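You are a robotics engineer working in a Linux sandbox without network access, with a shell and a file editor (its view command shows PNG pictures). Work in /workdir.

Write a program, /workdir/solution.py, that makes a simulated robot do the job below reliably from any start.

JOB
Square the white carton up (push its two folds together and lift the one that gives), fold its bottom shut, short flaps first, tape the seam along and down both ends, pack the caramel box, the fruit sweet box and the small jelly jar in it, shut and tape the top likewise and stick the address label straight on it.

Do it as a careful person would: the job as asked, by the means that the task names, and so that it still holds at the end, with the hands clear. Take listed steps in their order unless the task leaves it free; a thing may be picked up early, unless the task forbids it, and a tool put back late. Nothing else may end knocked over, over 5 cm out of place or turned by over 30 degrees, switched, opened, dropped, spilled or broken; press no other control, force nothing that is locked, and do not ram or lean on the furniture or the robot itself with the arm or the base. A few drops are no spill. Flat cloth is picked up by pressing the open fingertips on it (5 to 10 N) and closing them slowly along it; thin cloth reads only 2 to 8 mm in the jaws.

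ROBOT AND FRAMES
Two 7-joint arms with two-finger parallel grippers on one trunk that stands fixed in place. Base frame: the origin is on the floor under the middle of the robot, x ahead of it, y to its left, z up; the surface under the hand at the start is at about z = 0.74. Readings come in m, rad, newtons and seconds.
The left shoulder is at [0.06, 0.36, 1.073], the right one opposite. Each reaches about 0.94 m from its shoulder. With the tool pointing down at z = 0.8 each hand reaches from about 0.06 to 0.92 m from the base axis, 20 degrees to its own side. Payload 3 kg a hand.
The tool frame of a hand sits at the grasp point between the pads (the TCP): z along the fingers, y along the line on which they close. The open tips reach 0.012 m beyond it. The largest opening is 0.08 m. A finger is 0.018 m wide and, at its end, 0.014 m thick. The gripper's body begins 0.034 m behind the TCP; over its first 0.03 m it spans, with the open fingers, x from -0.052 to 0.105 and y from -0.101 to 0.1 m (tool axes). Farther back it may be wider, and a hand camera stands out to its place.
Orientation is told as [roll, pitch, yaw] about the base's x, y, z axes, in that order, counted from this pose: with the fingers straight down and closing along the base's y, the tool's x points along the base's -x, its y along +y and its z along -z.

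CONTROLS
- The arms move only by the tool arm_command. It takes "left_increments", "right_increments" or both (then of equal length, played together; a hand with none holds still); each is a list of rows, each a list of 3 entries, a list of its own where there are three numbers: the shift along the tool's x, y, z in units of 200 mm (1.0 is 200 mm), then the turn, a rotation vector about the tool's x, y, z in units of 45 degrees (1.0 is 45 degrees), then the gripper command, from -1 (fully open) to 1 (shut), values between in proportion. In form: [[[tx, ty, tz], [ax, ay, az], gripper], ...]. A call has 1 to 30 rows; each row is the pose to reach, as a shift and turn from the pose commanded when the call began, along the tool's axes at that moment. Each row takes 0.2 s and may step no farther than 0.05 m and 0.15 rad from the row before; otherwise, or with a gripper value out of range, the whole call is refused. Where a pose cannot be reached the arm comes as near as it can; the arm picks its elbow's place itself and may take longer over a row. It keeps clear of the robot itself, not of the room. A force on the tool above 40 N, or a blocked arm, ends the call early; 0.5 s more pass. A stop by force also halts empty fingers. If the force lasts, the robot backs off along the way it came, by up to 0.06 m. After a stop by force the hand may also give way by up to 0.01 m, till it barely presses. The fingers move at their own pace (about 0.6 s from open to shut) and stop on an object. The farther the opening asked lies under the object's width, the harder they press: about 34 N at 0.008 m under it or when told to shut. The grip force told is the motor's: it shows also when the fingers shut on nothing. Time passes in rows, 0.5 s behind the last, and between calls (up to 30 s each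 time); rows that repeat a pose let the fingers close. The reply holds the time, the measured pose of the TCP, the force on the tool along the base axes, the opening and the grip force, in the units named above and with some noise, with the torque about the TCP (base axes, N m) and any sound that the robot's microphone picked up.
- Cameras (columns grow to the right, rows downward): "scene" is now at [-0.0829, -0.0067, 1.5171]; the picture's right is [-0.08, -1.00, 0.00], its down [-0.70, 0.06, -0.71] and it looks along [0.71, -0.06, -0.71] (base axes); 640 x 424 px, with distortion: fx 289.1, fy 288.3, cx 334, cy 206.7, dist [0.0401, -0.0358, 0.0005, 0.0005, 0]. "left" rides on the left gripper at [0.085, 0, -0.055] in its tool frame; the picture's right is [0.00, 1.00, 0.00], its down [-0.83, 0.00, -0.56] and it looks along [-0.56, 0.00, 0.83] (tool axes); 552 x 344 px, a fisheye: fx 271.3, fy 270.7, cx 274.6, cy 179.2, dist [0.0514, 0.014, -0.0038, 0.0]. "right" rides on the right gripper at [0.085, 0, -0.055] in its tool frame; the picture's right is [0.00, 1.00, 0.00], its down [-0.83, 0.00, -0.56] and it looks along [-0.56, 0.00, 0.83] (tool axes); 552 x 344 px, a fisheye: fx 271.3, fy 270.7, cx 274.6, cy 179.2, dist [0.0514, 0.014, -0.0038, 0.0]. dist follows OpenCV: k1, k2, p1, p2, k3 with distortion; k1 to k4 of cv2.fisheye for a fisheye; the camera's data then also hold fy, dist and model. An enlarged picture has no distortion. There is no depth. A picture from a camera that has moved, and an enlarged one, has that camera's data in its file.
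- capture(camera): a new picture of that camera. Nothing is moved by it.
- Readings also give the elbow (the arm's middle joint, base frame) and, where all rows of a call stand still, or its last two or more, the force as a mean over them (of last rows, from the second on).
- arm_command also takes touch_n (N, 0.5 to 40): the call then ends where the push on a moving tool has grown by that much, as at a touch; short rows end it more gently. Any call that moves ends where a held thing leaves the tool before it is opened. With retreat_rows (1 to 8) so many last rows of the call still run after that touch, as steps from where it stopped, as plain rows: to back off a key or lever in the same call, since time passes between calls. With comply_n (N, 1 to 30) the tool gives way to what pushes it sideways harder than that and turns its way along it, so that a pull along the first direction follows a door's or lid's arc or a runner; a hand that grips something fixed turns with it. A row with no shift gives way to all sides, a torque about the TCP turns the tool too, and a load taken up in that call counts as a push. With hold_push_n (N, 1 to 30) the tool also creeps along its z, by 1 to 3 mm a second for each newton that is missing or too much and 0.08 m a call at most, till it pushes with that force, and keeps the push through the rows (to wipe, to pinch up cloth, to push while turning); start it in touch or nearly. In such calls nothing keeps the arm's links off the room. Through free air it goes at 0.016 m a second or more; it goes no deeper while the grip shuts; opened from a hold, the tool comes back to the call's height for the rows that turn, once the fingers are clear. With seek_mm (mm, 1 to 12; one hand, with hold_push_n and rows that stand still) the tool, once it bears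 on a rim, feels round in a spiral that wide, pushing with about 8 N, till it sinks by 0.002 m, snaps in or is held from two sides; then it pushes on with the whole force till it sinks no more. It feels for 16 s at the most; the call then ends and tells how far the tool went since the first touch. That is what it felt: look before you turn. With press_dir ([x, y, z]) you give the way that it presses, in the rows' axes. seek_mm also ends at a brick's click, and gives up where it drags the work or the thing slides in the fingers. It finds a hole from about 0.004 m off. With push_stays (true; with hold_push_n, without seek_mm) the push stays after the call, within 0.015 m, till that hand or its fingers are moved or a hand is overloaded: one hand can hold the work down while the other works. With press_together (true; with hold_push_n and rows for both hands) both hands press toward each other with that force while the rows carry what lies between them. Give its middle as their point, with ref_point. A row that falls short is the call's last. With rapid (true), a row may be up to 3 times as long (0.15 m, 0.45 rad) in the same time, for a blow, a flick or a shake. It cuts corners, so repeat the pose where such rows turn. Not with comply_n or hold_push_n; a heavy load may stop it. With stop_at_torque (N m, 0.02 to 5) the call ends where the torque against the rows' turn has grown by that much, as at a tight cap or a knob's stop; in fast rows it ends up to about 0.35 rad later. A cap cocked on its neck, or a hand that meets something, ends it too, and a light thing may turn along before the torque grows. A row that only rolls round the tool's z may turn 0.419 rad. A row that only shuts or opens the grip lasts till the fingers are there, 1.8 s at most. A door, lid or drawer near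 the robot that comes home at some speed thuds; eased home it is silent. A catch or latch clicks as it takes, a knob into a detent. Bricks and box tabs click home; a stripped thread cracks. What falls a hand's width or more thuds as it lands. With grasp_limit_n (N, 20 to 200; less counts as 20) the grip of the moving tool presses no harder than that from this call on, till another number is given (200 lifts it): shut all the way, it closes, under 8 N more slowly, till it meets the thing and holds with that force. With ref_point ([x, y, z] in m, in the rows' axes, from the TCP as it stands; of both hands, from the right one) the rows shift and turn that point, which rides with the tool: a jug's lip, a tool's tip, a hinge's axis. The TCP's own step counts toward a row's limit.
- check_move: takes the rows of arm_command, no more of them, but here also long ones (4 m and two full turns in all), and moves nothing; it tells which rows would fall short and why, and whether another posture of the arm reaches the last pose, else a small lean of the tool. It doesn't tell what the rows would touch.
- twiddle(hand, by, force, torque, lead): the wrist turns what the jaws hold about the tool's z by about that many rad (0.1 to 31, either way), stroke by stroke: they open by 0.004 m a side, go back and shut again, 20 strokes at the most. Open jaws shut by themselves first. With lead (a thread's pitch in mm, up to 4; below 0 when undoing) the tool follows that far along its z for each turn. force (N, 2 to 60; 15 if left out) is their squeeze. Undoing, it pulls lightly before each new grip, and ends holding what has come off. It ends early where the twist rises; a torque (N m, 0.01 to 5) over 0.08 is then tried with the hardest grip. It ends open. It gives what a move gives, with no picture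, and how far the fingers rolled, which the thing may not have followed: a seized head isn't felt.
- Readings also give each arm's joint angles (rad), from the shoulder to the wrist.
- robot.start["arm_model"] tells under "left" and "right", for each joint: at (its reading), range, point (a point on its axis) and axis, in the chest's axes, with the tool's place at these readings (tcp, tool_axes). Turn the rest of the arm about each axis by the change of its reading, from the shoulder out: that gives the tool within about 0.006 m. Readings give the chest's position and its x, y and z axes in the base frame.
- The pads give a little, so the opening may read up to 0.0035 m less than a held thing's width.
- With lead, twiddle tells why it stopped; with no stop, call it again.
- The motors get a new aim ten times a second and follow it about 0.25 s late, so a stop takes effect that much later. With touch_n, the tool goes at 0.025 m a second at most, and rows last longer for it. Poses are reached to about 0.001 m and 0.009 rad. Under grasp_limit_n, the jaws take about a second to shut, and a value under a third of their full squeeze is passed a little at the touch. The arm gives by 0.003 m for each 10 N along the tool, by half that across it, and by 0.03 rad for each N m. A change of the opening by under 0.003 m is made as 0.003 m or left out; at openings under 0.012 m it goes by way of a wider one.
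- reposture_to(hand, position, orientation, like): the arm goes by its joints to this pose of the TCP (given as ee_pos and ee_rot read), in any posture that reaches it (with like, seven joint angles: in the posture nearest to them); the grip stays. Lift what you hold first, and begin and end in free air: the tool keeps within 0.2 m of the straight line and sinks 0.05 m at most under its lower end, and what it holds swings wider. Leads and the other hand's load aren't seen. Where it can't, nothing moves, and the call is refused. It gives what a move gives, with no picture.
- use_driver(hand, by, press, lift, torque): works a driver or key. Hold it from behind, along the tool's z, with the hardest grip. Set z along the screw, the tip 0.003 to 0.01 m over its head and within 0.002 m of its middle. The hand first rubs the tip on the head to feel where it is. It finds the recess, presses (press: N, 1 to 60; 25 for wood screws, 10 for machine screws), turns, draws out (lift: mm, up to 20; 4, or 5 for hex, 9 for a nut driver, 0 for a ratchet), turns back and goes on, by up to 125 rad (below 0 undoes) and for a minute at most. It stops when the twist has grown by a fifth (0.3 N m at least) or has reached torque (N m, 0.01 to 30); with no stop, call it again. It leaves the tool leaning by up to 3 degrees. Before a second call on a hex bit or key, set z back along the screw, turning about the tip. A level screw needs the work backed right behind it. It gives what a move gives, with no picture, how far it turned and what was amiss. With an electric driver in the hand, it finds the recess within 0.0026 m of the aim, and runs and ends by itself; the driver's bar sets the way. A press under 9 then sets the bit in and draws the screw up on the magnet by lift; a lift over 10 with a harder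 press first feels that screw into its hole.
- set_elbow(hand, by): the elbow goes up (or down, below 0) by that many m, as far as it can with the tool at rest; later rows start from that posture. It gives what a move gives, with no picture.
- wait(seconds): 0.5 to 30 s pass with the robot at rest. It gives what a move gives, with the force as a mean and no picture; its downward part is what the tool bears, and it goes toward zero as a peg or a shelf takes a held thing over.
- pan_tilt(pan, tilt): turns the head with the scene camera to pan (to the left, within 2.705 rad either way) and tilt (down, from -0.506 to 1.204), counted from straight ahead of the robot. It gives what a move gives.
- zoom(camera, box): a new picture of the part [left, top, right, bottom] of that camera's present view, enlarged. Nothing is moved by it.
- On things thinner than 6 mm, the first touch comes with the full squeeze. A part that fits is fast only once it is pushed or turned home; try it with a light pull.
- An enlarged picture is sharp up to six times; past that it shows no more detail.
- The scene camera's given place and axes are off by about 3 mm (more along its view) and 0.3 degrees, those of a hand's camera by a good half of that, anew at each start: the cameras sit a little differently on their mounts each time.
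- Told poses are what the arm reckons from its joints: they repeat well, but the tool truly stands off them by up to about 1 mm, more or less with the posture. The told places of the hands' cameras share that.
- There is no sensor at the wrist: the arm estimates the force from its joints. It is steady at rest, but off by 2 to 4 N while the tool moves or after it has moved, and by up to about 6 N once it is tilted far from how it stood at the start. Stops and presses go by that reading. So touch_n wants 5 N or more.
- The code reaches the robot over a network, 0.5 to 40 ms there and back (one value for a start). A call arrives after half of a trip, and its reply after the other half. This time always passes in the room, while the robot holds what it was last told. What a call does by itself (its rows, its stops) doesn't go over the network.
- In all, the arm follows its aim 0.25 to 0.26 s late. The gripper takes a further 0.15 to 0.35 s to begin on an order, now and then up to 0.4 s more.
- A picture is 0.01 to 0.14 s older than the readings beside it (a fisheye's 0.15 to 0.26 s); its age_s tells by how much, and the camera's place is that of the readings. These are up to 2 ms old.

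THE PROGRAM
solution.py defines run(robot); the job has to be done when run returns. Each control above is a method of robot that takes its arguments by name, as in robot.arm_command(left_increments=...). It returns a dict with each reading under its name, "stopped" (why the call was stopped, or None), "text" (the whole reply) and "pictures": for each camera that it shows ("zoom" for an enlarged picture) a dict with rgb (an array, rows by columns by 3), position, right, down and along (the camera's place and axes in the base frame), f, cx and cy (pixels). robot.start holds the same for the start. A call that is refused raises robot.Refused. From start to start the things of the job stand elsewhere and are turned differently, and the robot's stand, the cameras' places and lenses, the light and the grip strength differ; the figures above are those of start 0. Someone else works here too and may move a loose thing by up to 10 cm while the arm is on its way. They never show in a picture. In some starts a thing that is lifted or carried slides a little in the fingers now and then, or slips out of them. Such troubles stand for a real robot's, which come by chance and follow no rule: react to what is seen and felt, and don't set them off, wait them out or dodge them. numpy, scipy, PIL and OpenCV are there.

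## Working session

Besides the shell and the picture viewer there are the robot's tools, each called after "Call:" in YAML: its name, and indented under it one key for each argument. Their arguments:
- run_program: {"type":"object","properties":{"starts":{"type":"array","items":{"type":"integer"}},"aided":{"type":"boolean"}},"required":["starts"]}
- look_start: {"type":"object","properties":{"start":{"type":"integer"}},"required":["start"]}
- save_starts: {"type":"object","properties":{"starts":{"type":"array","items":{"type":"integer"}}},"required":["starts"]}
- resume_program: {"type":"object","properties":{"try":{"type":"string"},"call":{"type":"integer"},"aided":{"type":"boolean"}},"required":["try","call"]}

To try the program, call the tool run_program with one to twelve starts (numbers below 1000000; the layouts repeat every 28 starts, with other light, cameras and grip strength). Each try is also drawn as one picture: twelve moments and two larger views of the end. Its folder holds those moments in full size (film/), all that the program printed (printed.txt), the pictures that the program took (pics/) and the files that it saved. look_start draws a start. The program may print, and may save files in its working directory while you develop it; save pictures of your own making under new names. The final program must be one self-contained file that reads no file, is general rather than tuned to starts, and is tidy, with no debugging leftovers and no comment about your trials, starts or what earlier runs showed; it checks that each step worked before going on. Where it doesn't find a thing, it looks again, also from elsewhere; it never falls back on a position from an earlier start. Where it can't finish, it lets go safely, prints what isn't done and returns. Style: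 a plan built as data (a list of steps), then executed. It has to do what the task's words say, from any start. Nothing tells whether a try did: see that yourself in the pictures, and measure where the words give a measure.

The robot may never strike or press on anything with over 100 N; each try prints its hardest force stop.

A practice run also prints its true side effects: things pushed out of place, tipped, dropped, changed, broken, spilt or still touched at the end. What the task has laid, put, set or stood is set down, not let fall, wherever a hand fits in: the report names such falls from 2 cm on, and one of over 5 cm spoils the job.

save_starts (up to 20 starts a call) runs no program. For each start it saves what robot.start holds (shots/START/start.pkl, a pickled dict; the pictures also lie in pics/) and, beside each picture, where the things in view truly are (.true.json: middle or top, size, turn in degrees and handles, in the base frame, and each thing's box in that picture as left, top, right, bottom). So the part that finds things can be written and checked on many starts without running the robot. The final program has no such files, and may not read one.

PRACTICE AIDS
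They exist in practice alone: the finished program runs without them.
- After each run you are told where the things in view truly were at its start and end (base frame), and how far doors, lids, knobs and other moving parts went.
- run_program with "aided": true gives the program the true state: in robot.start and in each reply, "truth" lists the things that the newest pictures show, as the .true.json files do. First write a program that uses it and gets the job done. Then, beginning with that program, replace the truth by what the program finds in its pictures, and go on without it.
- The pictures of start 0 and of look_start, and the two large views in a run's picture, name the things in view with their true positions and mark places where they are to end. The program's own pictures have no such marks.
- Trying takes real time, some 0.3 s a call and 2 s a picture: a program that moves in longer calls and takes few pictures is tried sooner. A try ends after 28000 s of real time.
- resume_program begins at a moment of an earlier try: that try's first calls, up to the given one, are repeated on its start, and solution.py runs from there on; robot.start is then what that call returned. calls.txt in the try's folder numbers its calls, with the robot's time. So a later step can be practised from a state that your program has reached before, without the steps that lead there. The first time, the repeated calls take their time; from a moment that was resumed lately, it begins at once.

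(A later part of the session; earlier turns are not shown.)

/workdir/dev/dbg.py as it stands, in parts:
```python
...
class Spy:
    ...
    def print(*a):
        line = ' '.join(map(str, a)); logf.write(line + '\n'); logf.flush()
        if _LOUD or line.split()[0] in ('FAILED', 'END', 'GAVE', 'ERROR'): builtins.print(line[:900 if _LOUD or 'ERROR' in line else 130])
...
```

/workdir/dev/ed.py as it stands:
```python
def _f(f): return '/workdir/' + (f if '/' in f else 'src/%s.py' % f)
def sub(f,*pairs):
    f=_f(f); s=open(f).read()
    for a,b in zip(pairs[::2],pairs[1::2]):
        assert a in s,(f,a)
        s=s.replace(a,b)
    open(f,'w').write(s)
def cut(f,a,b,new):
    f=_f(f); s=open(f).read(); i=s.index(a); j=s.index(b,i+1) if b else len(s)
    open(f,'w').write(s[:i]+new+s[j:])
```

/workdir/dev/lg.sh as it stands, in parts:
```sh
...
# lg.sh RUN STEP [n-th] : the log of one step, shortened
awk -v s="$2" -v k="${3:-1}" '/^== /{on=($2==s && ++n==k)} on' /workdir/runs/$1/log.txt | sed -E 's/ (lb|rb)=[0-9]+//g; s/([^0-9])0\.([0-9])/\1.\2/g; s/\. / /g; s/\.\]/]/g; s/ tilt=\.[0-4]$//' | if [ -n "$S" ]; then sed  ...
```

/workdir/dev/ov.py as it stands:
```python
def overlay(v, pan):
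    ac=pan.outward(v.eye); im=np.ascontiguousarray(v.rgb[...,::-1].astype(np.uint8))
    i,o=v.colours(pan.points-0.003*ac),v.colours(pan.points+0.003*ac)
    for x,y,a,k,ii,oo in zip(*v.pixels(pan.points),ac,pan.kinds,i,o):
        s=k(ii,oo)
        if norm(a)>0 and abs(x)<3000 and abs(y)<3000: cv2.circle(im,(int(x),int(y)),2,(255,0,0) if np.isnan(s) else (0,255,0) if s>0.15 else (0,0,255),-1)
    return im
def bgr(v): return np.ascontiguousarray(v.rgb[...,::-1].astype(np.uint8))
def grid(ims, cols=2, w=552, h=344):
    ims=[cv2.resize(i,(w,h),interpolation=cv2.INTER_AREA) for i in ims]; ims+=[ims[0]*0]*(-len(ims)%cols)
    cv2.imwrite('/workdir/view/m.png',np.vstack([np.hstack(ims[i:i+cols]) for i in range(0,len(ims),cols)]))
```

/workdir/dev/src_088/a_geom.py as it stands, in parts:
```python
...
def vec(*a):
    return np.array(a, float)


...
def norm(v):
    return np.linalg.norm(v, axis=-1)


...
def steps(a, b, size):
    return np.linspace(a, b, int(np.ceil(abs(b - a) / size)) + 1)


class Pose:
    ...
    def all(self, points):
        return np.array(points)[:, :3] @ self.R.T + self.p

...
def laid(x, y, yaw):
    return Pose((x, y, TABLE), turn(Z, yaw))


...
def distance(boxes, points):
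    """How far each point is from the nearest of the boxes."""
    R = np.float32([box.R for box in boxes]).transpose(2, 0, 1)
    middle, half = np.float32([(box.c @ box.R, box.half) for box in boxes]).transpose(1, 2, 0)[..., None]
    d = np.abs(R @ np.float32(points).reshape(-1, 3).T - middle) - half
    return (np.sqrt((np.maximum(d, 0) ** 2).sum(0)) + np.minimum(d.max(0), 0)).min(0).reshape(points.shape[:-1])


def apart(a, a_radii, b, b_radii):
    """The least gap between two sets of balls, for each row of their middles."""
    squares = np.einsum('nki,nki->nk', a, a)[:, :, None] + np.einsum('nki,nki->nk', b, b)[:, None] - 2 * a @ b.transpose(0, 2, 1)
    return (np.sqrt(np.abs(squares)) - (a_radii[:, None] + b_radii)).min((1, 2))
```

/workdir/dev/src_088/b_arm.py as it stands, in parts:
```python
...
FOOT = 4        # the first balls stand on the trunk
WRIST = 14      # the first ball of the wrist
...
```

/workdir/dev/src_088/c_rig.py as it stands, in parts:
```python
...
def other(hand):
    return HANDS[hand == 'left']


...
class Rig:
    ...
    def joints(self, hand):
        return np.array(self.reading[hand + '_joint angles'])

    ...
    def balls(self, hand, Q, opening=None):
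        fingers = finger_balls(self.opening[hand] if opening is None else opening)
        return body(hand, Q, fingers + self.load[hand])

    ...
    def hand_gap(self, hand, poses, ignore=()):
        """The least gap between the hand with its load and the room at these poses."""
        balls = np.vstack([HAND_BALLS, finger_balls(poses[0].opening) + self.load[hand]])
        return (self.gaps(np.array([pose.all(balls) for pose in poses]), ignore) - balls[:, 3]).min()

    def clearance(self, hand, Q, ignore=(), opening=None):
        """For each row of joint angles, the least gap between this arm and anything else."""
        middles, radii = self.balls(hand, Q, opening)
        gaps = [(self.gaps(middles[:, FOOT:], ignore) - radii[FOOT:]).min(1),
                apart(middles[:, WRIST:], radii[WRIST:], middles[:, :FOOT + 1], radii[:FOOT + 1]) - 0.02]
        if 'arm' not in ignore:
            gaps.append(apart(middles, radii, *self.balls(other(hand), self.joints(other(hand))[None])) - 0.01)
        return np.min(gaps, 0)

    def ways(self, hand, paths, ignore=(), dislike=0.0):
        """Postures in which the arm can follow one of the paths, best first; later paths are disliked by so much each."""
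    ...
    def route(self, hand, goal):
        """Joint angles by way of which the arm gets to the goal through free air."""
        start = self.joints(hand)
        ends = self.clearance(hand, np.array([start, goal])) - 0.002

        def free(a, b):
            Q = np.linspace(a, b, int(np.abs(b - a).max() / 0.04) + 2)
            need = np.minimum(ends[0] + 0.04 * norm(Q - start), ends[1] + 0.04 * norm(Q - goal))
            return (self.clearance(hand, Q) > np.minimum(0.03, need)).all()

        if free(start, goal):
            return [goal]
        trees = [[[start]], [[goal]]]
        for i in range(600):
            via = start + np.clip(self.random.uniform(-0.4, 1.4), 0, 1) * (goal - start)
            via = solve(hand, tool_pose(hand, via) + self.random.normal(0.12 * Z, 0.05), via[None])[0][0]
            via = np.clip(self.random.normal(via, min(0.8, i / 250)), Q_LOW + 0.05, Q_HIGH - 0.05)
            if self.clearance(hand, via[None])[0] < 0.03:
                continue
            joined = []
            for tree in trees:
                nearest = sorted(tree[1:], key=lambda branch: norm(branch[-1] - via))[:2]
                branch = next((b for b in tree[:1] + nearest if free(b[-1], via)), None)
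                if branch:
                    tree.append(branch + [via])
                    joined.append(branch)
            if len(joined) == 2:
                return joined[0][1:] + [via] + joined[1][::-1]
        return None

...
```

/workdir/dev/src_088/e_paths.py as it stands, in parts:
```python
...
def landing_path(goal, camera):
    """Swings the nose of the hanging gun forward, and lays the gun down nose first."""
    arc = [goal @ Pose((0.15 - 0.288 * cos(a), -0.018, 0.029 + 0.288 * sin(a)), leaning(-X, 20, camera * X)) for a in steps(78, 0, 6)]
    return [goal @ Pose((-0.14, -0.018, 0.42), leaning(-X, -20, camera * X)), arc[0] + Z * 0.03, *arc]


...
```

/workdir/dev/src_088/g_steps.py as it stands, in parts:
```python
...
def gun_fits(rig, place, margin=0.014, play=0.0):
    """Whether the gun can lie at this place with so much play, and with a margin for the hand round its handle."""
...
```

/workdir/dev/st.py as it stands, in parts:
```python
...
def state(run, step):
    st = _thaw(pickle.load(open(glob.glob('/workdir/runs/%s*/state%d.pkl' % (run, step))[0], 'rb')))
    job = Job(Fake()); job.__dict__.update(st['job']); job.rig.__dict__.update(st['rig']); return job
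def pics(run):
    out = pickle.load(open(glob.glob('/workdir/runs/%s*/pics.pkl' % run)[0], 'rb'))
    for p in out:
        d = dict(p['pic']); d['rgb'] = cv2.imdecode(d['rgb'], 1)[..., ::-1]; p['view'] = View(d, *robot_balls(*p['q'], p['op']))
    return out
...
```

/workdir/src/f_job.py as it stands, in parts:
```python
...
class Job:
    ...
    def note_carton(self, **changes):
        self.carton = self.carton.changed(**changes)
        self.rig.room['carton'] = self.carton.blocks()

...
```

```bash
cd /workdir && cat src/a_geom.py src/d_wthings.py; sed -n 1,200p src/b_arm.py
```

```text
from collections import namedtuple
from contextlib import suppress
from copy import copy
from itertools import islice, product

import cv2
import numpy as np
from scipy import ndimage
from scipy.optimize import least_squares
from scipy.spatial.transform import Rotation

# ---------------------------------------------------------------- geometry

X, Y, Z = np.eye(3)
TABLE = 0.74
HANDS = ('left', 'right')
SIDE = {'left': -1, 'right': 1}
DOWN = np.diag([-1.0, 1.0, -1.0])


class Failed(Exception):
    """A step did not work."""


class Unreachable(Failed):
    """No way was found for an arm."""


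def vec(*a):
    return np.array(a, float)


def sin(deg):
    return np.sin(np.radians(deg))


def cos(deg):
    return np.cos(np.radians(deg))


def norm(v):
    return np.linalg.norm(v, axis=-1)


def unit(v):
    return v / norm(v)[..., None]


def heading(v):
    return np.degrees(np.arctan2(v[1], v[0]))


def wrap(deg, period=360):
    return (deg + period / 2) % period - period / 2


def turn(axis, deg):
    return Rotation.from_rotvec(axis * np.radians(deg)).as_matrix()


def axes(z, x):
    """The frame with this z axis whose x axis is nearest to x."""
    z = unit(z)
    x = unit(x - z * (x @ z))
    return np.stack([x, np.cross(z, x), z], 1)


def steps(a, b, size):
    return np.linspace(a, b, int(np.ceil(abs(b - a) / size)) + 1)


class Pose:
    """Place and axes of a thing, or of a tool with the opening of its jaws."""

    def __init__(self, p, R, opening=0.0):
        self.p, self.R, self.opening = np.array(p, float), R, opening

    def __add__(self, shift):
        return Pose(self.p + shift, self.R, self.opening)

    def __sub__(self, shift):
        return Pose(self.p - shift, self.R, self.opening)

    def __matmul__(self, inner):
        return Pose(self.p + self.R @ inner.p, self.R @ inner.R, inner.opening)

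    def inverse(self):
        return Pose(-self.p @ self.R, self.R.T)

    def at(self, *local):
        return self.p + self.R @ vec(*local)

    def all(self, points):
        return np.array(points)[:, :3] @ self.R.T + self.p

    def jaws(self, opening):
        return Pose(self.p, self.R, opening)

    def turned(self, R, about):
        return Pose(about + R @ (self.p - about), R @ self.R, self.opening)


def laid(x, y, yaw):
    return Pose((x, y, TABLE), turn(Z, yaw))


def place_of(pose):
    return vec(*pose.p[:2], heading(pose.R[:, 0]))


def between(poses, step=0.03, angle=0.12):
    """Evenly spaced poses through the given ones, without the first."""
    out = []
    for a, b in zip(poses, poses[1:]):
        rv = Rotation.from_matrix(a.R.T @ b.R).as_rotvec()
        n = int(max(1, np.ceil(norm(b.p - a.p) / step), np.ceil(norm(rv) / angle)))
        for k in np.arange(1, n + 1) / n:
            out.append(Pose(a.p + (b.p - a.p) * k, a.R @ Rotation.from_rotvec(rv * k).as_matrix(), b.opening))
    return out


class Box:
    """A block in the room: middle, axes and half sizes."""

    def __init__(self, c, R, half):
        self.c, self.R, self.half = np.array(c, float), R, np.array(half, float)

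    def at(self, *local):
        return self.c + self.R @ vec(*local)


def distance(boxes, points):
    """How far each point is from the nearest of the boxes."""
    R = np.float32([box.R for box in boxes]).transpose(2, 0, 1)
    middle, half = np.float32([(box.c @ box.R, box.half) for box in boxes]).transpose(1, 2, 0)[..., None]
    d = np.abs(R @ np.float32(points).reshape(-1, 3).T - middle) - half
    return (np.sqrt((np.maximum(d, 0) ** 2).sum(0)) + np.minimum(d.max(0), 0)).min(0).reshape(points.shape[:-1])


def apart(a, a_radii, b, b_radii):
    """The least gap between two sets of balls, for each row of their middles."""
    squares = np.einsum('nki,nki->nk', a, a)[:, :, None] + np.einsum('nki,nki->nk', b, b)[:, None] - 2 * a @ b.transpose(0, 2, 1)
    return (np.sqrt(np.abs(squares)) - (a_radii[:, None] + b_radii)).min((1, 2))


# ---------------------------------------------------------------- the things
# The carton's axes are u (along its long walls, to the right), w (level, away from the robot) and up.

LONG, WIDE, HIGH, FLAP, CARD = 0.12, 0.085, 0.053, 0.086, 0.0035    # half lengths of the walls; flap; thickness
FOLDS = (-0.122, 0.292)     # where the flat carton ends along u
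FLAT = 2    # the angle of its short walls as it comes
CARAMEL, FRUIT, JAR = 'caramel box', 'fruit sweet box', 'jelly jar'
GOODS = {CARAMEL: vec(0.095, 0.052, 0.034), FRUIT: vec(0.11, 0.048, 0.03), JAR: vec(0.052, 0.052, 0.058)}


def block(x, y, z):
    """The box that spans these three ranges."""
    return Box(np.mean([x, y, z], 1), np.eye(3), np.ptp([x, y, z], axis=1) / 2)


def goods_blocks(name):
    length, width, height = GOODS[name]
    return [block((-length / 2, length / 2), (-width / 2, width / 2), (0, height))]


# Each thing that lies on the table: the outlines that it may show, how much of one has to be seen,
# the turns and the grid to search with, the blocks that it fills, and the paint that tells it from others.
Thing = namedtuple('Thing', 'outlines sure yaws cell blocks paint', defaults=[None])
GUN_OUTLINE = Outline(edges(oblong(0.06, 0.011, 0.044, -0.092, -0.018), red_edge), edges(circle(0.038, 0.054, 0.037, 0.008), red_edge))
FLAT_OUTLINE = Outline(edges([(0.2875, -0.139, 0.0135), (0.2875, 0.139, 0.0135), (0.05, 0.139, 0.012), (-0.119, 0.139, 0.0035),
                              (-0.119, -0.139, 0.0035), (0.05, -0.139, 0.012)], white_edge, 0.012))
THINGS = {
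    'table': Thing(
        [Outline(edges(oblong(0.373, 0.698, 0), wood_edge, 0.03))], 0.3, range(-25, 26), 0.008,
        [block((-0.378, 0.4), (-0.7, 0.7), (-0.7, 0)), block((0.19, 0.4), (-0.7, 0.7), (0, 0.34)),
         block((0.4, 1), (-2, 2), (-0.7, 2)), block((-2, 1), (-2, -0.98), (-0.7, 2))]),
    'leaflet': Thing(
        [Outline(edges([(0.03, 0.21, 0), (0, 0.21, 0), (0, -0.21, 0), (0.03, -0.21, 0)], white_edge, 0.01, False))],
        0.45, range(-44, 45, 2), 0.005, [block((0.033 * i, 0.2), (-0.21, 0.21), (0, 0.067 * (i + 1))) for i in range(4)]),
    'flat carton': Thing([FLAT_OUTLINE], 0.45, range(-140, -39, 2), 0.006, [block(FOLDS, (-0.139, 0.139), (0, 0.014))]),
    'tape gun': Thing(
        [GUN_OUTLINE], 0.4, range(-180, 180, 3), 0.003,
        [block((-0.154, -0.017), (-0.031, -0.005), (0, 0.048)), block((-0.017, 0.091), (-0.05, 0.063), (0, 0.058)),
         block((0.091, 0.154), (-0.063, -0.01), (0, 0.058))]),
    'label': Thing(
        [Outline(edges([(-0.03, -0.038, 0.075), *oblong(0.057, 0.038, 0.075)[:2], (-0.03, 0.038, 0.075)], dark_rim, closed=False),
                 edges(oblong(0.057, 0.038, 0.075)[2:], white_edge, closed=False))],
        0.55, range(-76, 77, 4), 0.003,
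        [block((-0.034, 0.086), (-0.061, 0.061), (0, 0.076)), block((-0.057, 0), (-0.038, 0.038), (0.07, 0.076))]),
    FRUIT: Thing(
        [Outline(edges(oblong(0.05, 0.019, 0.03), green_rim)), Outline(edges(oblong(0.055, 0.024, 0.03), green_glare))],
        0.5, range(0, 180, 5), 0.003, goods_blocks(FRUIT), green),
    CARAMEL: Thing(
        [Outline(edges(oblong(0.0425, 0.021, 0.034), yellow_rim)), Outline(edges(oblong(0.0475, 0.026, 0.034), yellow_glare))],
        0.5, range(0, 180, 5), 0.003, goods_blocks(CARAMEL), ochre),
    JAR: Thing([Outline(edges(circle(0.022, 0.058), kind)) for kind in (gold_edge, white_edge)], 0.7, [0], 0.003, goods_blocks(JAR), ochre)}
OVERTURNED_GUN = Thing(
    [Outline(edges(oblong(0.052, 0.011, 0.036, -0.1, 0.018), red_edge, 0.016),
             edges(circle(0.038, 0.053, 0.037, -0.006)[14:23], red_edge, 0.005, False),
             edges([(-0.045, -0.022, 0.05), (0.062, -0.023, 0.058), (0.143, 0.052, 0.06), (-0.046, 0.041, 0.045)], grey_edge))],
    0.4, range(-180, 180, 3), 0.003, [Box(box.c * (1, -1, 1), box.R, box.half) for box in THINGS['tape gun'].blocks])
FALLEN = {'tape gun': [OVERTURNED_GUN]}    # how else a thing may lie once it has slipped out of a hand


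def placed(blocks, pose):
    return [Box(pose.at(*box.c), pose.R @ box.R, box.half) for box in blocks]


def match(view, thing, outline, area, skip):
    """How well the outline suits at the best place that shows the thing's paint, that place, and the share of it found there."""
    for _ in range(3):
        place, score = spot(view, outline, area, thing.yaws, thing.cell, skip)
        place, share = fit([view], lambda *at: outline.moved(laid(*at)), place, vec(0.01, 0.01, 5))
        box = placed(thing.blocks, laid(*place))[0]
        sides = np.vstack([edges(oblong(*(box.half[:2] - 0.002), z * box.half[2]), None, 0.004)[0] for z in steps(-0.8, 0.8, 0.4)])
        if not thing.paint or thing.paint(view.colours(box.c + sides @ box.R.T)).mean() > 0.04:
            return score, place, share
        skip = [*skip, box]
    return 0, place, 0


def prism(corner, a, b, c):
    """The six sides of a slanted block."""
    return [(corner + shift * k, p, q) for shift, p, q in ((a, b, c), (b, a, c), (c, a, b)) for k in (0, 1)]


def lying_tube(x, y, yaw, angle):
    """The opened carton on its front wall, with the short walls at this angle to it."""
    pose = laid(x, y, yaw)
    u, w, _ = pose.R.T
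    half = LONG + CARD / sin(max(angle, 60))
    return Panels(prism(pose.at(-half, -HIGH - FLAP + 0.001, 0), 2 * half * u, 2 * (HIGH + FLAP - 0.001) * w,
                        2 * WIDE * (u * cos(angle) + Z * sin(angle)) + 2 * CARD * Z))


class Carton:
    """The carton as it stands: its place, its height when shut, and how far its upper flaps are folded."""

    def __init__(self, place, height, short=0.0, long=0.0):
        self.place, self.height, self.short, self.long = vec(*place), height, short, long
        self.pose = laid(*place) + Z * height
        self.at = self.pose.at
        self.u, self.w, _ = self.pose.R.T

    def changed(self, **changes):
        return Carton(**dict(place=self.place, height=self.height, short=self.short, long=self.long) | changes)

    def panels(self, x, y, yaw, skew=0.0, *bends):
        """Its outline at another place, out of square by so much, and with each flap bent a little further."""
        top = laid(x, y, yaw) + Z * self.height
        u, w = top.R[:, 0], turn(Z, skew) @ top.R[:, 1]
        a, b = u * (LONG + CARD), w * (WIDE + CARD)
        panels = prism(top.p - a - b - Z * CARD / 2, 2 * a, 2 * b, Z * (CARD - self.height))
        hinges = [(s * u, LONG, w * WIDE, 1.5, self.short) for s in (-1, 1)] + [(s * w, WIDE, u * LONG, 0.5, self.long) for s in (-1, 1)]
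        for (out, reach, half, layers, angle), bend in zip(hinges, bends or [0] * 4):
            along = Z * cos(angle + bend) - out * sin(angle + bend)
            outside = out * cos(angle + bend) + Z * sin(angle + bend)
            panels.append((top.p + out * reach + (out / 2 + outside / 2 - Z * layers) * CARD - half, 2 * half, along * FLAP))
        return Panels(panels)

    def blocks(self):
        """Its walls and flaps, and its middle once the short flaps are down."""
        panels = self.panels(*self.place).panels
        return [Box(corner + (a + b) / 2, axes(np.cross(a, b), a), (norm(a) / 2, norm(b) / 2, 0))
                for corner, a, b in (panels if self.short else np.delete(panels, 4, 0))]


# ---------------------------------------------------------------- arm model
# The links are those of the right arm; the left arm is its mirror image.

LINKS = [(0, 0, 0), (0, 0, -1), (0, 0.316, 1), (0.0825, 0, 1), (-0.0825, 0.384, -1), (0, 0, 1), (0.088, 0, 1)]
Q_LOW = vec(-2.862, -1.728, -2.862, 0.47, -2.862, -0.576, -3.648)
Q_HIGH = vec(2.862, 1.728, 2.862, 3.037, 2.862, 3.124, 2.077)
Q_SIGN = vec(1, 1, 1, -1, 1, -1, 1)
Q_ZERO = vec(0, 0, 0, 0, 0, np.pi, 0)
Q_EASY = vec(0.2, 0.3, 0.1, 1.9, 0.0, 1.1, -0.3)
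SHOULDER = vec(0.06, -0.36, 1.0732)
FLIP = {'left': vec(1, -1, 1), 'right': vec(1, 1, 1)}

# Balls that cover the arm: link, middle in its frame, radius.
ARM_BALLS = [(0, 0, 0, -0.25, 0.1), (0, 0, 0, -0.13, 0.075), (0, 0, -0.06, 0, 0.085), (0, 0, 0.06, 0, 0.085),
             (2, 0, 0, -0.2, 0.065), (2, 0, 0, -0.1, 0.06), (2, 0.08, 0.06, 0, 0.06), (3, 0, 0, 0.06, 0.06),
             (3, 0, 0, 0, 0.06), (3, -0.08, 0.08, 0, 0.06), (4, 0, 0, -0.22, 0.06), (4, 0, 0.045, -0.17, 0.05),
             (4, 0, 0.08, -0.11, 0.035), (4, 0, 0.09, -0.06, 0.035), (4, 0, 0.07, 0, 0.056), (5, 0, 0, 0, 0.052),
             (5, 0.045, 0.02, 0, 0.055), (5, 0.088, 0.035, 0, 0.048), (5, 0.088, -0.01, 0, 0.05),
             (6, 0, 0, 0.075, 0.046), (6, 0.04, 0.04, 0.08, 0.03)]
HAND_BALLS = np.array(
    [(x, y, z, 0.016) for y in np.linspace(-0.086, 0.086, 7)
     for x, z in ((-0.008, -0.05), (0.008, -0.05), (-0.016, -0.085), (0.016, -0.085))]
    + [(0.085, 0, -0.057, 0.021), (0.055, 0, -0.08, 0.012), (-0.04, 0, -0.055, 0.015), (-0.04, 0, -0.075, 0.015)])
FOOT = 4        # the first balls stand on the trunk
WRIST = 14      # the first ball of the wrist
FLANGE = 17     # the first ball that stays with the tool in any posture


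def chain(Q):
    """Origins and axes of the seven links and the tool, for each row of joint angles."""
    n = len(Q)
    p, R = np.tile(SHOULDER, (n, 1)), np.tile(np.eye(3), (n, 1, 1))
    ps, Rs = [], []
    for (a, d, s), t in zip(LINKS, (Q_ZERO + Q_SIGN * Q).T):
        x, y, z = R[..., 0], R[..., 1], R[..., 2]
        if s:
            y, z = s * z, -s * y
        c, sn = np.cos(t)[:, None], np.sin(t)[:, None]
        p, R = p + a * x + d * z, np.stack([c * x + sn * y, c * y - sn * x, z], -1)
        ps.append(p)
        Rs.append(R)
    return np.stack(ps + [p + 0.207 * R[..., 2]], 1), np.stack(Rs + [R * vec(-1, -1, 1)], 1)


def tool_pose(hand, q):
    p, R = chain(q[None])
    f = FLIP[hand]
    return Pose(p[0, 7] * f, R[0, 7] * np.outer(f, f))


def jacobian(p, R):
    z = R[:, :7, :, 2] * Q_SIGN[:, None]
    return np.concatenate([np.cross(z, p[:, 7:] - p[:, :7]), 0.3 * z], 2)


def slack(Q):
    return np.minimum(Q - Q_LOW, Q_HIGH - Q).min(-1)


def solve(hand, pose, Q, rounds=6):
    """From each row of Q, the nearest joint angles that reach the pose, and by how much they miss."""
    f = FLIP[hand]
    goal_p, goal_R = pose.p * f, pose.R * np.outer(f, f)
    for i in range(rounds + 1):
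        p, R = chain(Q)
        twist = Rotation.from_matrix(goal_R @ R[:, 7].transpose(0, 2, 1)).as_rotvec()
        error = np.hstack([goal_p - p[:, 7], 0.3 * twist])
        if i == rounds or norm(error).max() < 2e-4:
            return Q, norm(error)
        Jt = jacobian(p, R)
        for _ in range(2):
            dq = (Jt @ np.linalg.solve(Jt.transpose(0, 2, 1) @ Jt + 1e-4 * np.eye(6), error[..., None]))[..., 0]
            stuck = ((Q <= Q_LOW) & (dq < 0)) | ((Q >= Q_HIGH) & (dq > 0))
            if not stuck.any():
                break
            Jt = Jt * ~stuck[..., None]
        Q = np.clip(Q + dq / np.maximum(1, np.abs(dq).max(1, keepdims=True) / 0.5), Q_LOW, Q_HIGH)


def follow(hand, poses, Q):
    """Joint angles along the poses from each row of Q, and the worst miss of each."""
    track, worst = [], np.zeros(len(Q))
    for pose in poses:
        Q, miss = solve(hand, pose, Q, 4)
        track.append(Q)
        worst = np.maximum(worst, miss)
    return np.stack(track, 1), worst


def stances(hand, pose, seeds):
    """Closely spaced joint angles that all put the tool at this pose."""
    Q, miss = solve(hand, pose, seeds, 25)
    found = np.zeros((0, 7))
    for _ in range(12):
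        known = len(found)
        for q in Q[miss < 5e-4]:
            if (norm(found - q) > 0.14).all():
                found = np.vstack([found, q])
        if len(found) == known:
            break
        idle = 0.18 * np.linalg.svd(jacobian(*chain(found[known:])))[0][..., 6]
        Q, miss = solve(hand, pose, np.clip(np.vstack([found[known:] + idle, found[known:] - idle]), Q_LOW, Q_HIGH))
    return found


def body(hand, Q, extra=()):
    """Middles and radii of the balls that cover arm and hand, and of more that ride on the tool."""
    p, R = chain(Q)
    on_tool = np.vstack([HAND_BALLS, *extra])
    balls = np.vstack([ARM_BALLS, np.insert(on_tool, 0, 7, axis=1)])
    link = balls[:, 0].astype(int)
    return (p[:, link] + np.einsum('nkij,kj->nki', R[:, link], balls[:, 1:4])) * FLIP[hand], balls[:, 4]


def finger_balls(opening):
    return [(0, s * (opening / 2 + y), z, r) for s in (-1, 1) for y, z, r in ((0.007, 0.002, 0.011), (0.013, -0.02, 0.014))]
```

```bash
cd /workdir && cat dev/st.py | head -60; cat > /tmp/a.py <<'E'
exec(open('/workdir/dev/st.py').read())
job = state('089_start75', 22)
P = pics('091_start75')
rig = job.rig
print(list(rig.room), job.carton.short, job.carton.long)
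job.note_carton(place=vec(0.632, 0.1, -49), long=90)
ql, qr = P[0]['q']
m, r = rig.balls('right', np.array([qr]))
for n in rig.room:
    d = distance(rig.room[n], m[0]) - r
    print(n, d[FOOT:].argmin() + FOOT, d[FOOT:].min())
print(qr)
E
python3 /tmp/a.py
```

```text
exec(open('/workdir/dev/fake.py').read())
exec(open('/workdir/dev/dbg.py').read())
Job.log = lambda *a: None
def state(run, step):
    st = _thaw(pickle.load(open(glob.glob('/workdir/runs/%s*/state%d.pkl' % (run, step))[0], 'rb')))
    job = Job(Fake()); job.__dict__.update(st['job']); job.rig.__dict__.update(st['rig']); return job
def pics(run):
    out = pickle.load(open(glob.glob('/workdir/runs/%s*/pics.pkl' % run)[0], 'rb'))
    for p in out:
        d = dict(p['pic']); d['rgb'] = cv2.imdecode(d['rgb'], 1)[..., ::-1]; p['view'] = View(d, *robot_balls(*p['q'], p['op']))
    return out
L = pickle.load(open('/workdir/dev/layouts.pkl', 'rb'))
def mkjob(s):
    job = Job(Fake())
    for n, p in L[s].items(): job.note({'gun': 'tape gun'}.get(n, n), p)
    job.gun_home = job.places['tape gun']; return job
exec(open('/workdir/dev/ov.py').read())
['table', 'stand', 'leaflet', 'label', 'carton'] 92 45
table 62 0.0424044144153595
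stand 6 -0.0699884420633316
leaflet 58 0.43464682435989377
label 14 0.5056168975830078
carton 62 0.007978872656822206
[1.981, 1.255, -1.346, 1.824, -0.649, -0.241, 1.292]
```

```bash
cd /workdir && python3 - <<'P'
exec(open('/workdir/dev/ed.py').read())
sub('c_rig','''    def clearance(self, hand, Q, ignore=(), opening=None):
        """For each row of joint angles, the least gap between this arm and anything else."""
        middles, radii = self.balls(hand, Q, opening)
        gaps = [(self.gaps(middles[:, FOOT:], ignore) - radii[FOOT:]).min(1),
                apart(middles[:, WRIST:], radii[WRIST:], middles[:, :FOOT + 1], radii[:FOOT + 1]) - 0.02]
        if 'arm' not in ignore:
            gaps.append(apart(middles, radii, *self.balls(other(hand), self.joints(other(hand))[None])) - 0.01)
        return np.min(gaps, 0)
''','''    def margins(self, hand, Q, ignore=(), opening=None):
        """For each row of joint angles, the gaps of each part of this arm to the room, and of the arm to its foot and to the other arm."""
        middles, radii = self.balls(hand, Q, opening)
        gaps = [self.gaps(middles[:, FOOT:], ignore) - radii[FOOT:],
                apart(middles[:, WRIST:], radii[WRIST:], middles[:, :FOOT + 1], radii[:FOOT + 1]) - 0.02]
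        if 'arm' not in ignore:
            gaps.append(apart(middles, radii, *self.balls(other(hand), self.joints(other(hand))[None])) - 0.01)
        return np.column_stack(gaps)

    def clearance(self, hand, Q, ignore=(), opening=None):
        return self.margins(hand, Q, ignore, opening).min(1)
''','''        ends = self.clearance(hand, np.array([start, goal])) - 0.002
''','''        ends = self.margins(hand, np.array([start, goal]))
        ends = np.minimum(ends, ends.min(1, keepdims=True).clip(0)) - 0.002
''','''            need = np.minimum(ends[0] + 0.04 * norm(Q - start), ends[1] + 0.04 * norm(Q - goal))
            return (self.clearance(hand, Q) > np.minimum(0.03, need)).all()
''','''            need = np.minimum(ends[0] + 0.04 * norm(Q - start)[:, None], ends[1] + 0.04 * norm(Q - goal)[:, None])
            return (self.margins(hand, Q) > np.minimum(0.03, need)).all()
''')
P
grep -v "^#.*\(rolled\|bear\|arc\)" runs/089_start77/log.txt | awk '/^== /{on=($2<=4||$2>=21||$2==10||$2==12)} on' | sed -E 's/ (lb|rb)=[0-9]+//g; s/([^0-9])0\.([0-9])/\1.\2/g; s/\. / /g; s/\.\]/]/g; s/ th=.*//' | cut -c1-170
```

```text
== 0 look the table over #1 t=1 real 0
  find table [.843 .201 8.691] .78 .80 
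  find leaflet [.946 .267 8.732] 1.00 .98 
  find flat carton [  .648   .257 -81.144] 1.00 1.00 ERR -3,2/.4
  find tape gun [ .737 -.105  8.481] .84 .82 ERR -2,6/.5
  find label [ .646 -.253  8.775] 1.00 1.00 ERR 0,3/.8
  find fruit sweet box [ .617  .539 93.77 ] .70 .85 ERR -3,1/1.8
  find caramel box [ .532  .571 90.167] .95 1.00 ERR -2,-1/.2
  find jelly jar [  .784   .565 -15.15 ] .96 1.00 ERR -6,-2/.0
== 1 choose where to work #7 t=6 real 57
#7 benches 10.0 2.3 F [ 0 -0 0] [ 1 -0 0]
#7 places [-.01 .08 0 ] [-.05 .02 0 ] [ .59 .06 -53 ] [-.02 .06] [ .19 -.21 0 ] F [ 0 -0 0] [ 1 -0 0]
== 2 set the goods aside #7 t=6 real 244
#7 spots caramel box 12 [array([.4395, .7864, 8.691 ])] F [ 0 -0 0] [ 1 -0 0]
  find caramel box [ .535  .57  90.408] 1.00 1.00 ERR 1,-2/.4
#15 grasp .0515 F [ 1 -1 1] [1 0 1]
#22 spots fruit sweet box 12 [array([ .5825, .8083, 98.691 ])] F [ 2 -1 0] [ 2 0 -0]
  find fruit sweet box [ .621  .537 91.711] .98 1.00 ERR 1,-1/-.3
#29 grasp .0472 F [ 0 -1 0] [ 2 0 -1]
== 3 set the tape gun aside #36 t=91 real 340
  find flat carton [  .647   .256 -81.503] .71 .99 ERR -3,1/.0
  find flat carton [  .637   .319 -82.19 ] .68 .97 ERR -4,6/.1
  find flat carton [  .638   .33  -82.058] .69 .98 ERR -4,7/.1
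  find tape gun [ .738 -.112  8.372] .58 .91 ERR -1,-1/.4
  !MOVED #67 red tape gun [ .74  -.11   .769] [.72, -.044, .769] 9.0 0
  find tape gun [ .718 -.046  8.403] .57 .91 ERR -2,-1/-.6
  find tape gun [ .719 -.041  8.762] .85 .86 ERR -1,4/-.2
#78 grasp .022 F [ 1 -1 -0] [0 0 1]
  STOP #80 stopped (right hand): the held thing left the tool; the commanded pose is now the measured one
  reposture off by .74
FAILED 3 #80 the right arm was stopped on its way ['carry_gun', 'put', 'approach']
  !SLIP #81 red tape gun [ 15  31 117] [-274 -182  154] 8.0 0
  find tape gun [ .726 -.086 10.502] .88 .70 ERR -2,3/2.5
  find tape gun [ .727 -.091  8.926] .86 .78 ERR -1,-2/.9
  find tape gun [ .726 -.091  8.464] .82 .85 ERR -2,-2/.5
== 3 set the tape gun aside #99 t=186 real 443
  find flat carton [  .638   .33  -82.064] .72 .99 ERR -4,6/-.0
  find tape gun [ .727 -.09   8.367] .58 .91 ERR -1,-1/.4
  !MOVED #116 red tape gun [ .728 -.089  .769] [.728, -.04, .769] 9.0 0
  find tape gun [ .726 -.042  8.726] .56 .91 ERR -1,-2/-.3
  find tape gun [ .727 -.037  8.932] .87 .86 ERR -0,3/-.1
#127 grasp .022 F [ 1 -1 1] [-1 -1 2]
== 4 slide the flat carton between the hands #134 t=253 real 510
  find flat carton [  .639   .33  -82.102] .72 .99 ERR -3,5/-.0
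  find flat carton [  .61    .289 -80.832] .73 .98 ERR -7,3/1.0
  find flat carton [  .599   .277 -80.693] .72 .99 ERR -9,2/1.3
== 10 take the tape gun #249 t=518 real 820
  find tape gun [ .908 -.252  8.331] .89 .86 ERR -1,3/.3
#261 grasp .022 F [ 2 -1 1] [ 1 -1 1]
== 12 put the tape gun down #298 t=638 real 1003
== 21 take the tape gun again #474 t=989 real 1383
  find tape gun [ .908 -.253  8.241] .89 .86 ERR -1,3/.2
#486 grasp .022 F [ 2 1 -2] [ 1 -1 1] rt=96
== 22 tape the top #487 t=1014 real 1401
#489 sight [.594 .063] [-54.4 .3 0 .9 .5 -2.1] .91 ERR -2,0/-.4 bt=44 ft=42 lt=95 rt=96
  !SLIP #491 red tape gun [ 37 -18  17] [192 -33 254] -107.0 179
  STOP #491 stopped (right hand): the held thing left the tool; the commanded pose is now the measured one
  reposture off by .87
FAILED 22 #491 the right arm was stopped on its way ['poise_gun', '<genexpr>', 'travel']
  !SLIP #492 red tape gun [192 -33 254] [-197 -144  303] -107.0 176
  find tape gun [   .985   -.223 -106.253] .67 .85 ERR -1,-1/.7
  find tape gun [   .985   -.222 -105.059] .65 .87 ERR -1,0/1.9
  find tape gun [   .986   -.222 -105.322] .64 .85 ERR -0,0/1.7
== 21 take the tape gun again #500 t=1030 real 1430
FAILED 21 #500 there is no room to grip the tape gun ['hoist_gun', 'gun_berth']
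== 21 take the tape gun again #500 t=1030 real 1460
FAILED 21 #500 there is no room to grip the tape gun ['hoist_gun', 'gun_berth']
== 21 take the tape gun again #500 t=1030 real 1491
FAILED 21 #500 there is no room to grip the tape gun ['hoist_gun', 'gun_berth']
GAVE UP
END #500 real 1522
```

View /workdir/runs/089_start77/film.png

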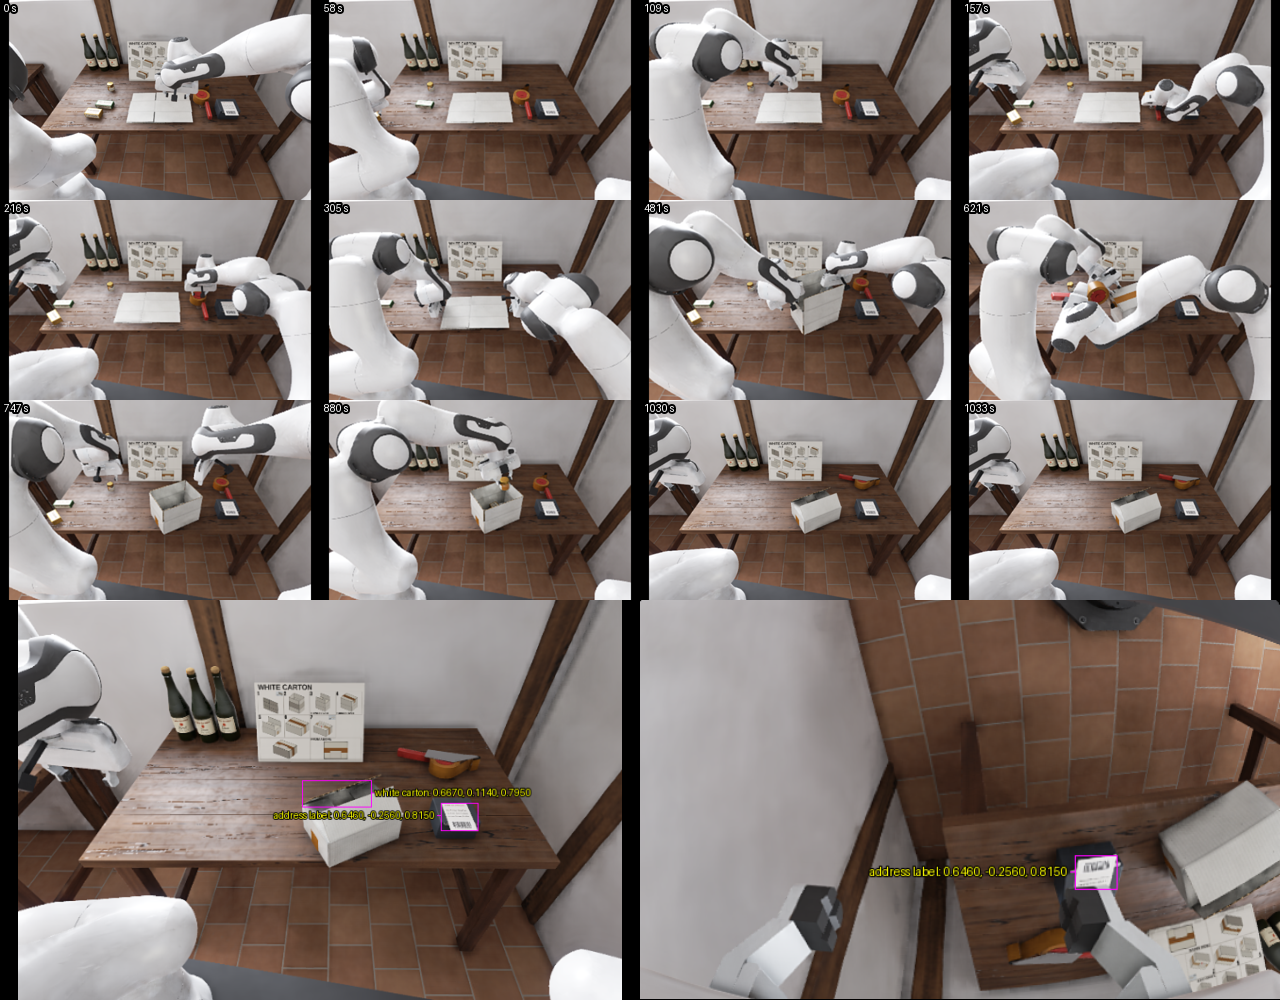

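```bash
cd /workdir && export OMP_NUM_THREADS=1 && cat > /tmp/a.py <<'E'
exec(open('/workdir/dev/st.py').read())
import time, re
job = state('089_start77', 21); rig = job.rig
rig.room.pop('tape gun')
t=time.time()
for yaw in (0, 40, -40, 80, -80, 120, -120):
    print('yaw', yaw)
    for x in steps(1.0, 0.5, 0.05):
        row = ''
        for y in steps(0.1, -0.5, 0.03):
            place = vec(x, y, yaw)
            if not gun_fits(rig, place): row += ' .'; continue
            f = gun_fits(rig, place, 0.03, 0.03)
            ok = [rig.hand_gap('right', path, ['table', 'tape gun']) > 0.015 and bool(rig.ways('right', [path], ['arm', 'table', 'tape gun'])) for path in [landing_path(laid(*place), c) for c in (1, -1)]]
            row += (' ' if f else '?') + '0+-B'[ok[0] + 2 * ok[1]]
        print('%.2f' % x, row)
print(time.time()-t)
E
python3 /tmp/a.py
```

```text
yaw 0
1.00  . . . . . . . . . . . . . . . . . . . . .
0.95  . . . . . . . . . . . 0 0 0 0 0 0 . . . .
0.90  . . . . . . 0 0?0?0?0?0 . .?0 0 0 . . . .
0.85  . . . . . . .?0?0 . . . . .?0?0?0 . . . .
0.80  . . . . . . . . . . . . . . . . .?0 . . .
0.75  . . . . . . . . . . . . . . . . .?0 . . .
0.70  . . . . . . . . . . . . . . . . . . . . .
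0.65  . . . . . . . . . . . . . . . . . . . . .
0.60  . . . . . . . . . . . . . . . . . . . . .
0.55  . . . . . . . . . . . . . . . . . . . . .
0.50  . . . . . . . . . . . . . . . . . . . . .
yaw 40
1.00  . . . . . . . . . . . . . . . . . . . . .
0.95  . . . . . . . . . . . . . . . . . . . . .
0.90  . . . . . . 0 0 0 0 0 0 0 0 0 0 . . . . .
0.85  . . . . .?0?0?0 . . . . . . .?0 . . . . .
0.80  . . . . . . . . . . . . . . . . B . . . .
0.75  . . . . . . . . . . . . . . . .?B . . . .
0.70  . . . . . . . . . . . . . . . . . . . . .
0.65  . . . . . . . . . . . . . . . . . . . . .
0.60  . . . . . . . . . . . . . . . . . . . . .
0.55  . . . . . . . . . . . . . . . . . . . . .
0.50  . . . . . . . . . . . . . . . . . . . . .
yaw -40
1.00  . . . . . . . . . . . . . . . . . . . . .
0.95  . . . . . . . . . . . . . . . . . . . . .
0.90  . . . . . . . . .?0?0?0?0?0 0 . . . . . .
0.85  . . . . . . . . . . . . . . . . . . . . .
0.80  . . . . . . . . . . . . . . . . . . . . .
0.75  . . . . . . . . . . . . . . . . . . . . .
0.70  . . . . . . . . . . . . . . . . . . . . .
0.65  . . . . . . . . . . . . . . . . . . . . .
0.60  . . . . . . . . . . . . . . . . . . . . .
0.55  . . . . . . . . . . . . . . . . . . . . .
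0.50  . . . . . . . . . . . . . . . . . . . . .
yaw 80
1.00  . . . . . . . . . . . . . . . . . . . . .
0.95  . . . . . . . . . . . . . . . . . . . . .
0.90  . . . . . . . . . . . . . . . . . . . . .
0.85  . . . . . . . . . .?0?0?0?0 . . . . . . .
0.80  . . . . .?0?0 . . . . . . .?B . . . . . .
0.75  . . . . . . . . . . . . . . . . . . . . .
0.70  . . . . . . . . . . . . . . . . . . . . .
0.65  . . . . . . . . . . . . . . . . . . . . .
0.60  . . . . . . . . . . . . . . . . . . . . .
0.55  . . . . . . . . . . . . . . . . . . . . .
0.50  . . . . . . . . . . . . . . . . . . . . .
yaw -80
1.00  . . . . . . . . . . . . . . . . . . . . .
0.95  . . . . . . . . . . . . . . . . . . . . .
0.90  . . . . . . . . . . . . . . . . . . . . .
0.85  . . . . . . . . . . . . . . . . . . . . .
0.80  . . . . . . . . . . . . . . . . . . . . .
0.75  . . . . . . . . . . . . . . . . . . . . .
0.70  . . . . . . . . . . . . . . . . . . . . .
0.65  . . . . . . . . . . . . . . . . . . . . .
0.60  . . . . . . . . . . . . . . . . . . . . .
0.55  . . . . . . . . . . . . . . . . . . . . .
0.50  . . . . . . . . . . . . . . . . . . . . .
yaw 120
1.00  . . . . . . . . . . . . . . . . . . . . .
0.95  . . . . . . . . . . . . . . . . . . . . .
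0.90  . . . . . . . . . . . . . . . . . . . . .
0.85  . . . . . . . . . . . . . . . . . . . . .
0.80  . . . . . . . . . . . . . . . . . . . . .
0.75  . . . . . . . . . . . . . . . . . . . . .
0.70  . . . . . . . . . . . . . . . . . . . . .
0.65  . . . . . . . . . . . . . . . . . . . . .
0.60  . . . . . . . . . . . . . . . . . . . . .
0.55  . . . . . . . . . . . . . . . . . . . . .
0.50  . . . . . . . . . . . . . . . . . . . . .
yaw -120
1.00  . . . . . . . . . . . . . . . . . . . . .
0.95  . . . . . . . . . . . . . . . . . . . . .
0.90  . . . . . . . . . . . . . . . . . . . . .
0.85  . . . . . . . . . . . . . . . . . . . . .
0.80  . . . . . . . . . . . . . . . . . . . . .
0.75  . . . . . . . . . . . . . . . . . . . . .
0.70  . . . . . . . . . . . . . . . . . . . . .
0.65  . . . . . . . . . . . . . . . . . . . . .
0.60  . . . . . . . . . . . . . . . . . . . . .
0.55  . . . . . . . . . . . . . . . . . . . . .
0.50  . . . . . . . . . . . . . . . . . . . . .
7.498591899871826
```

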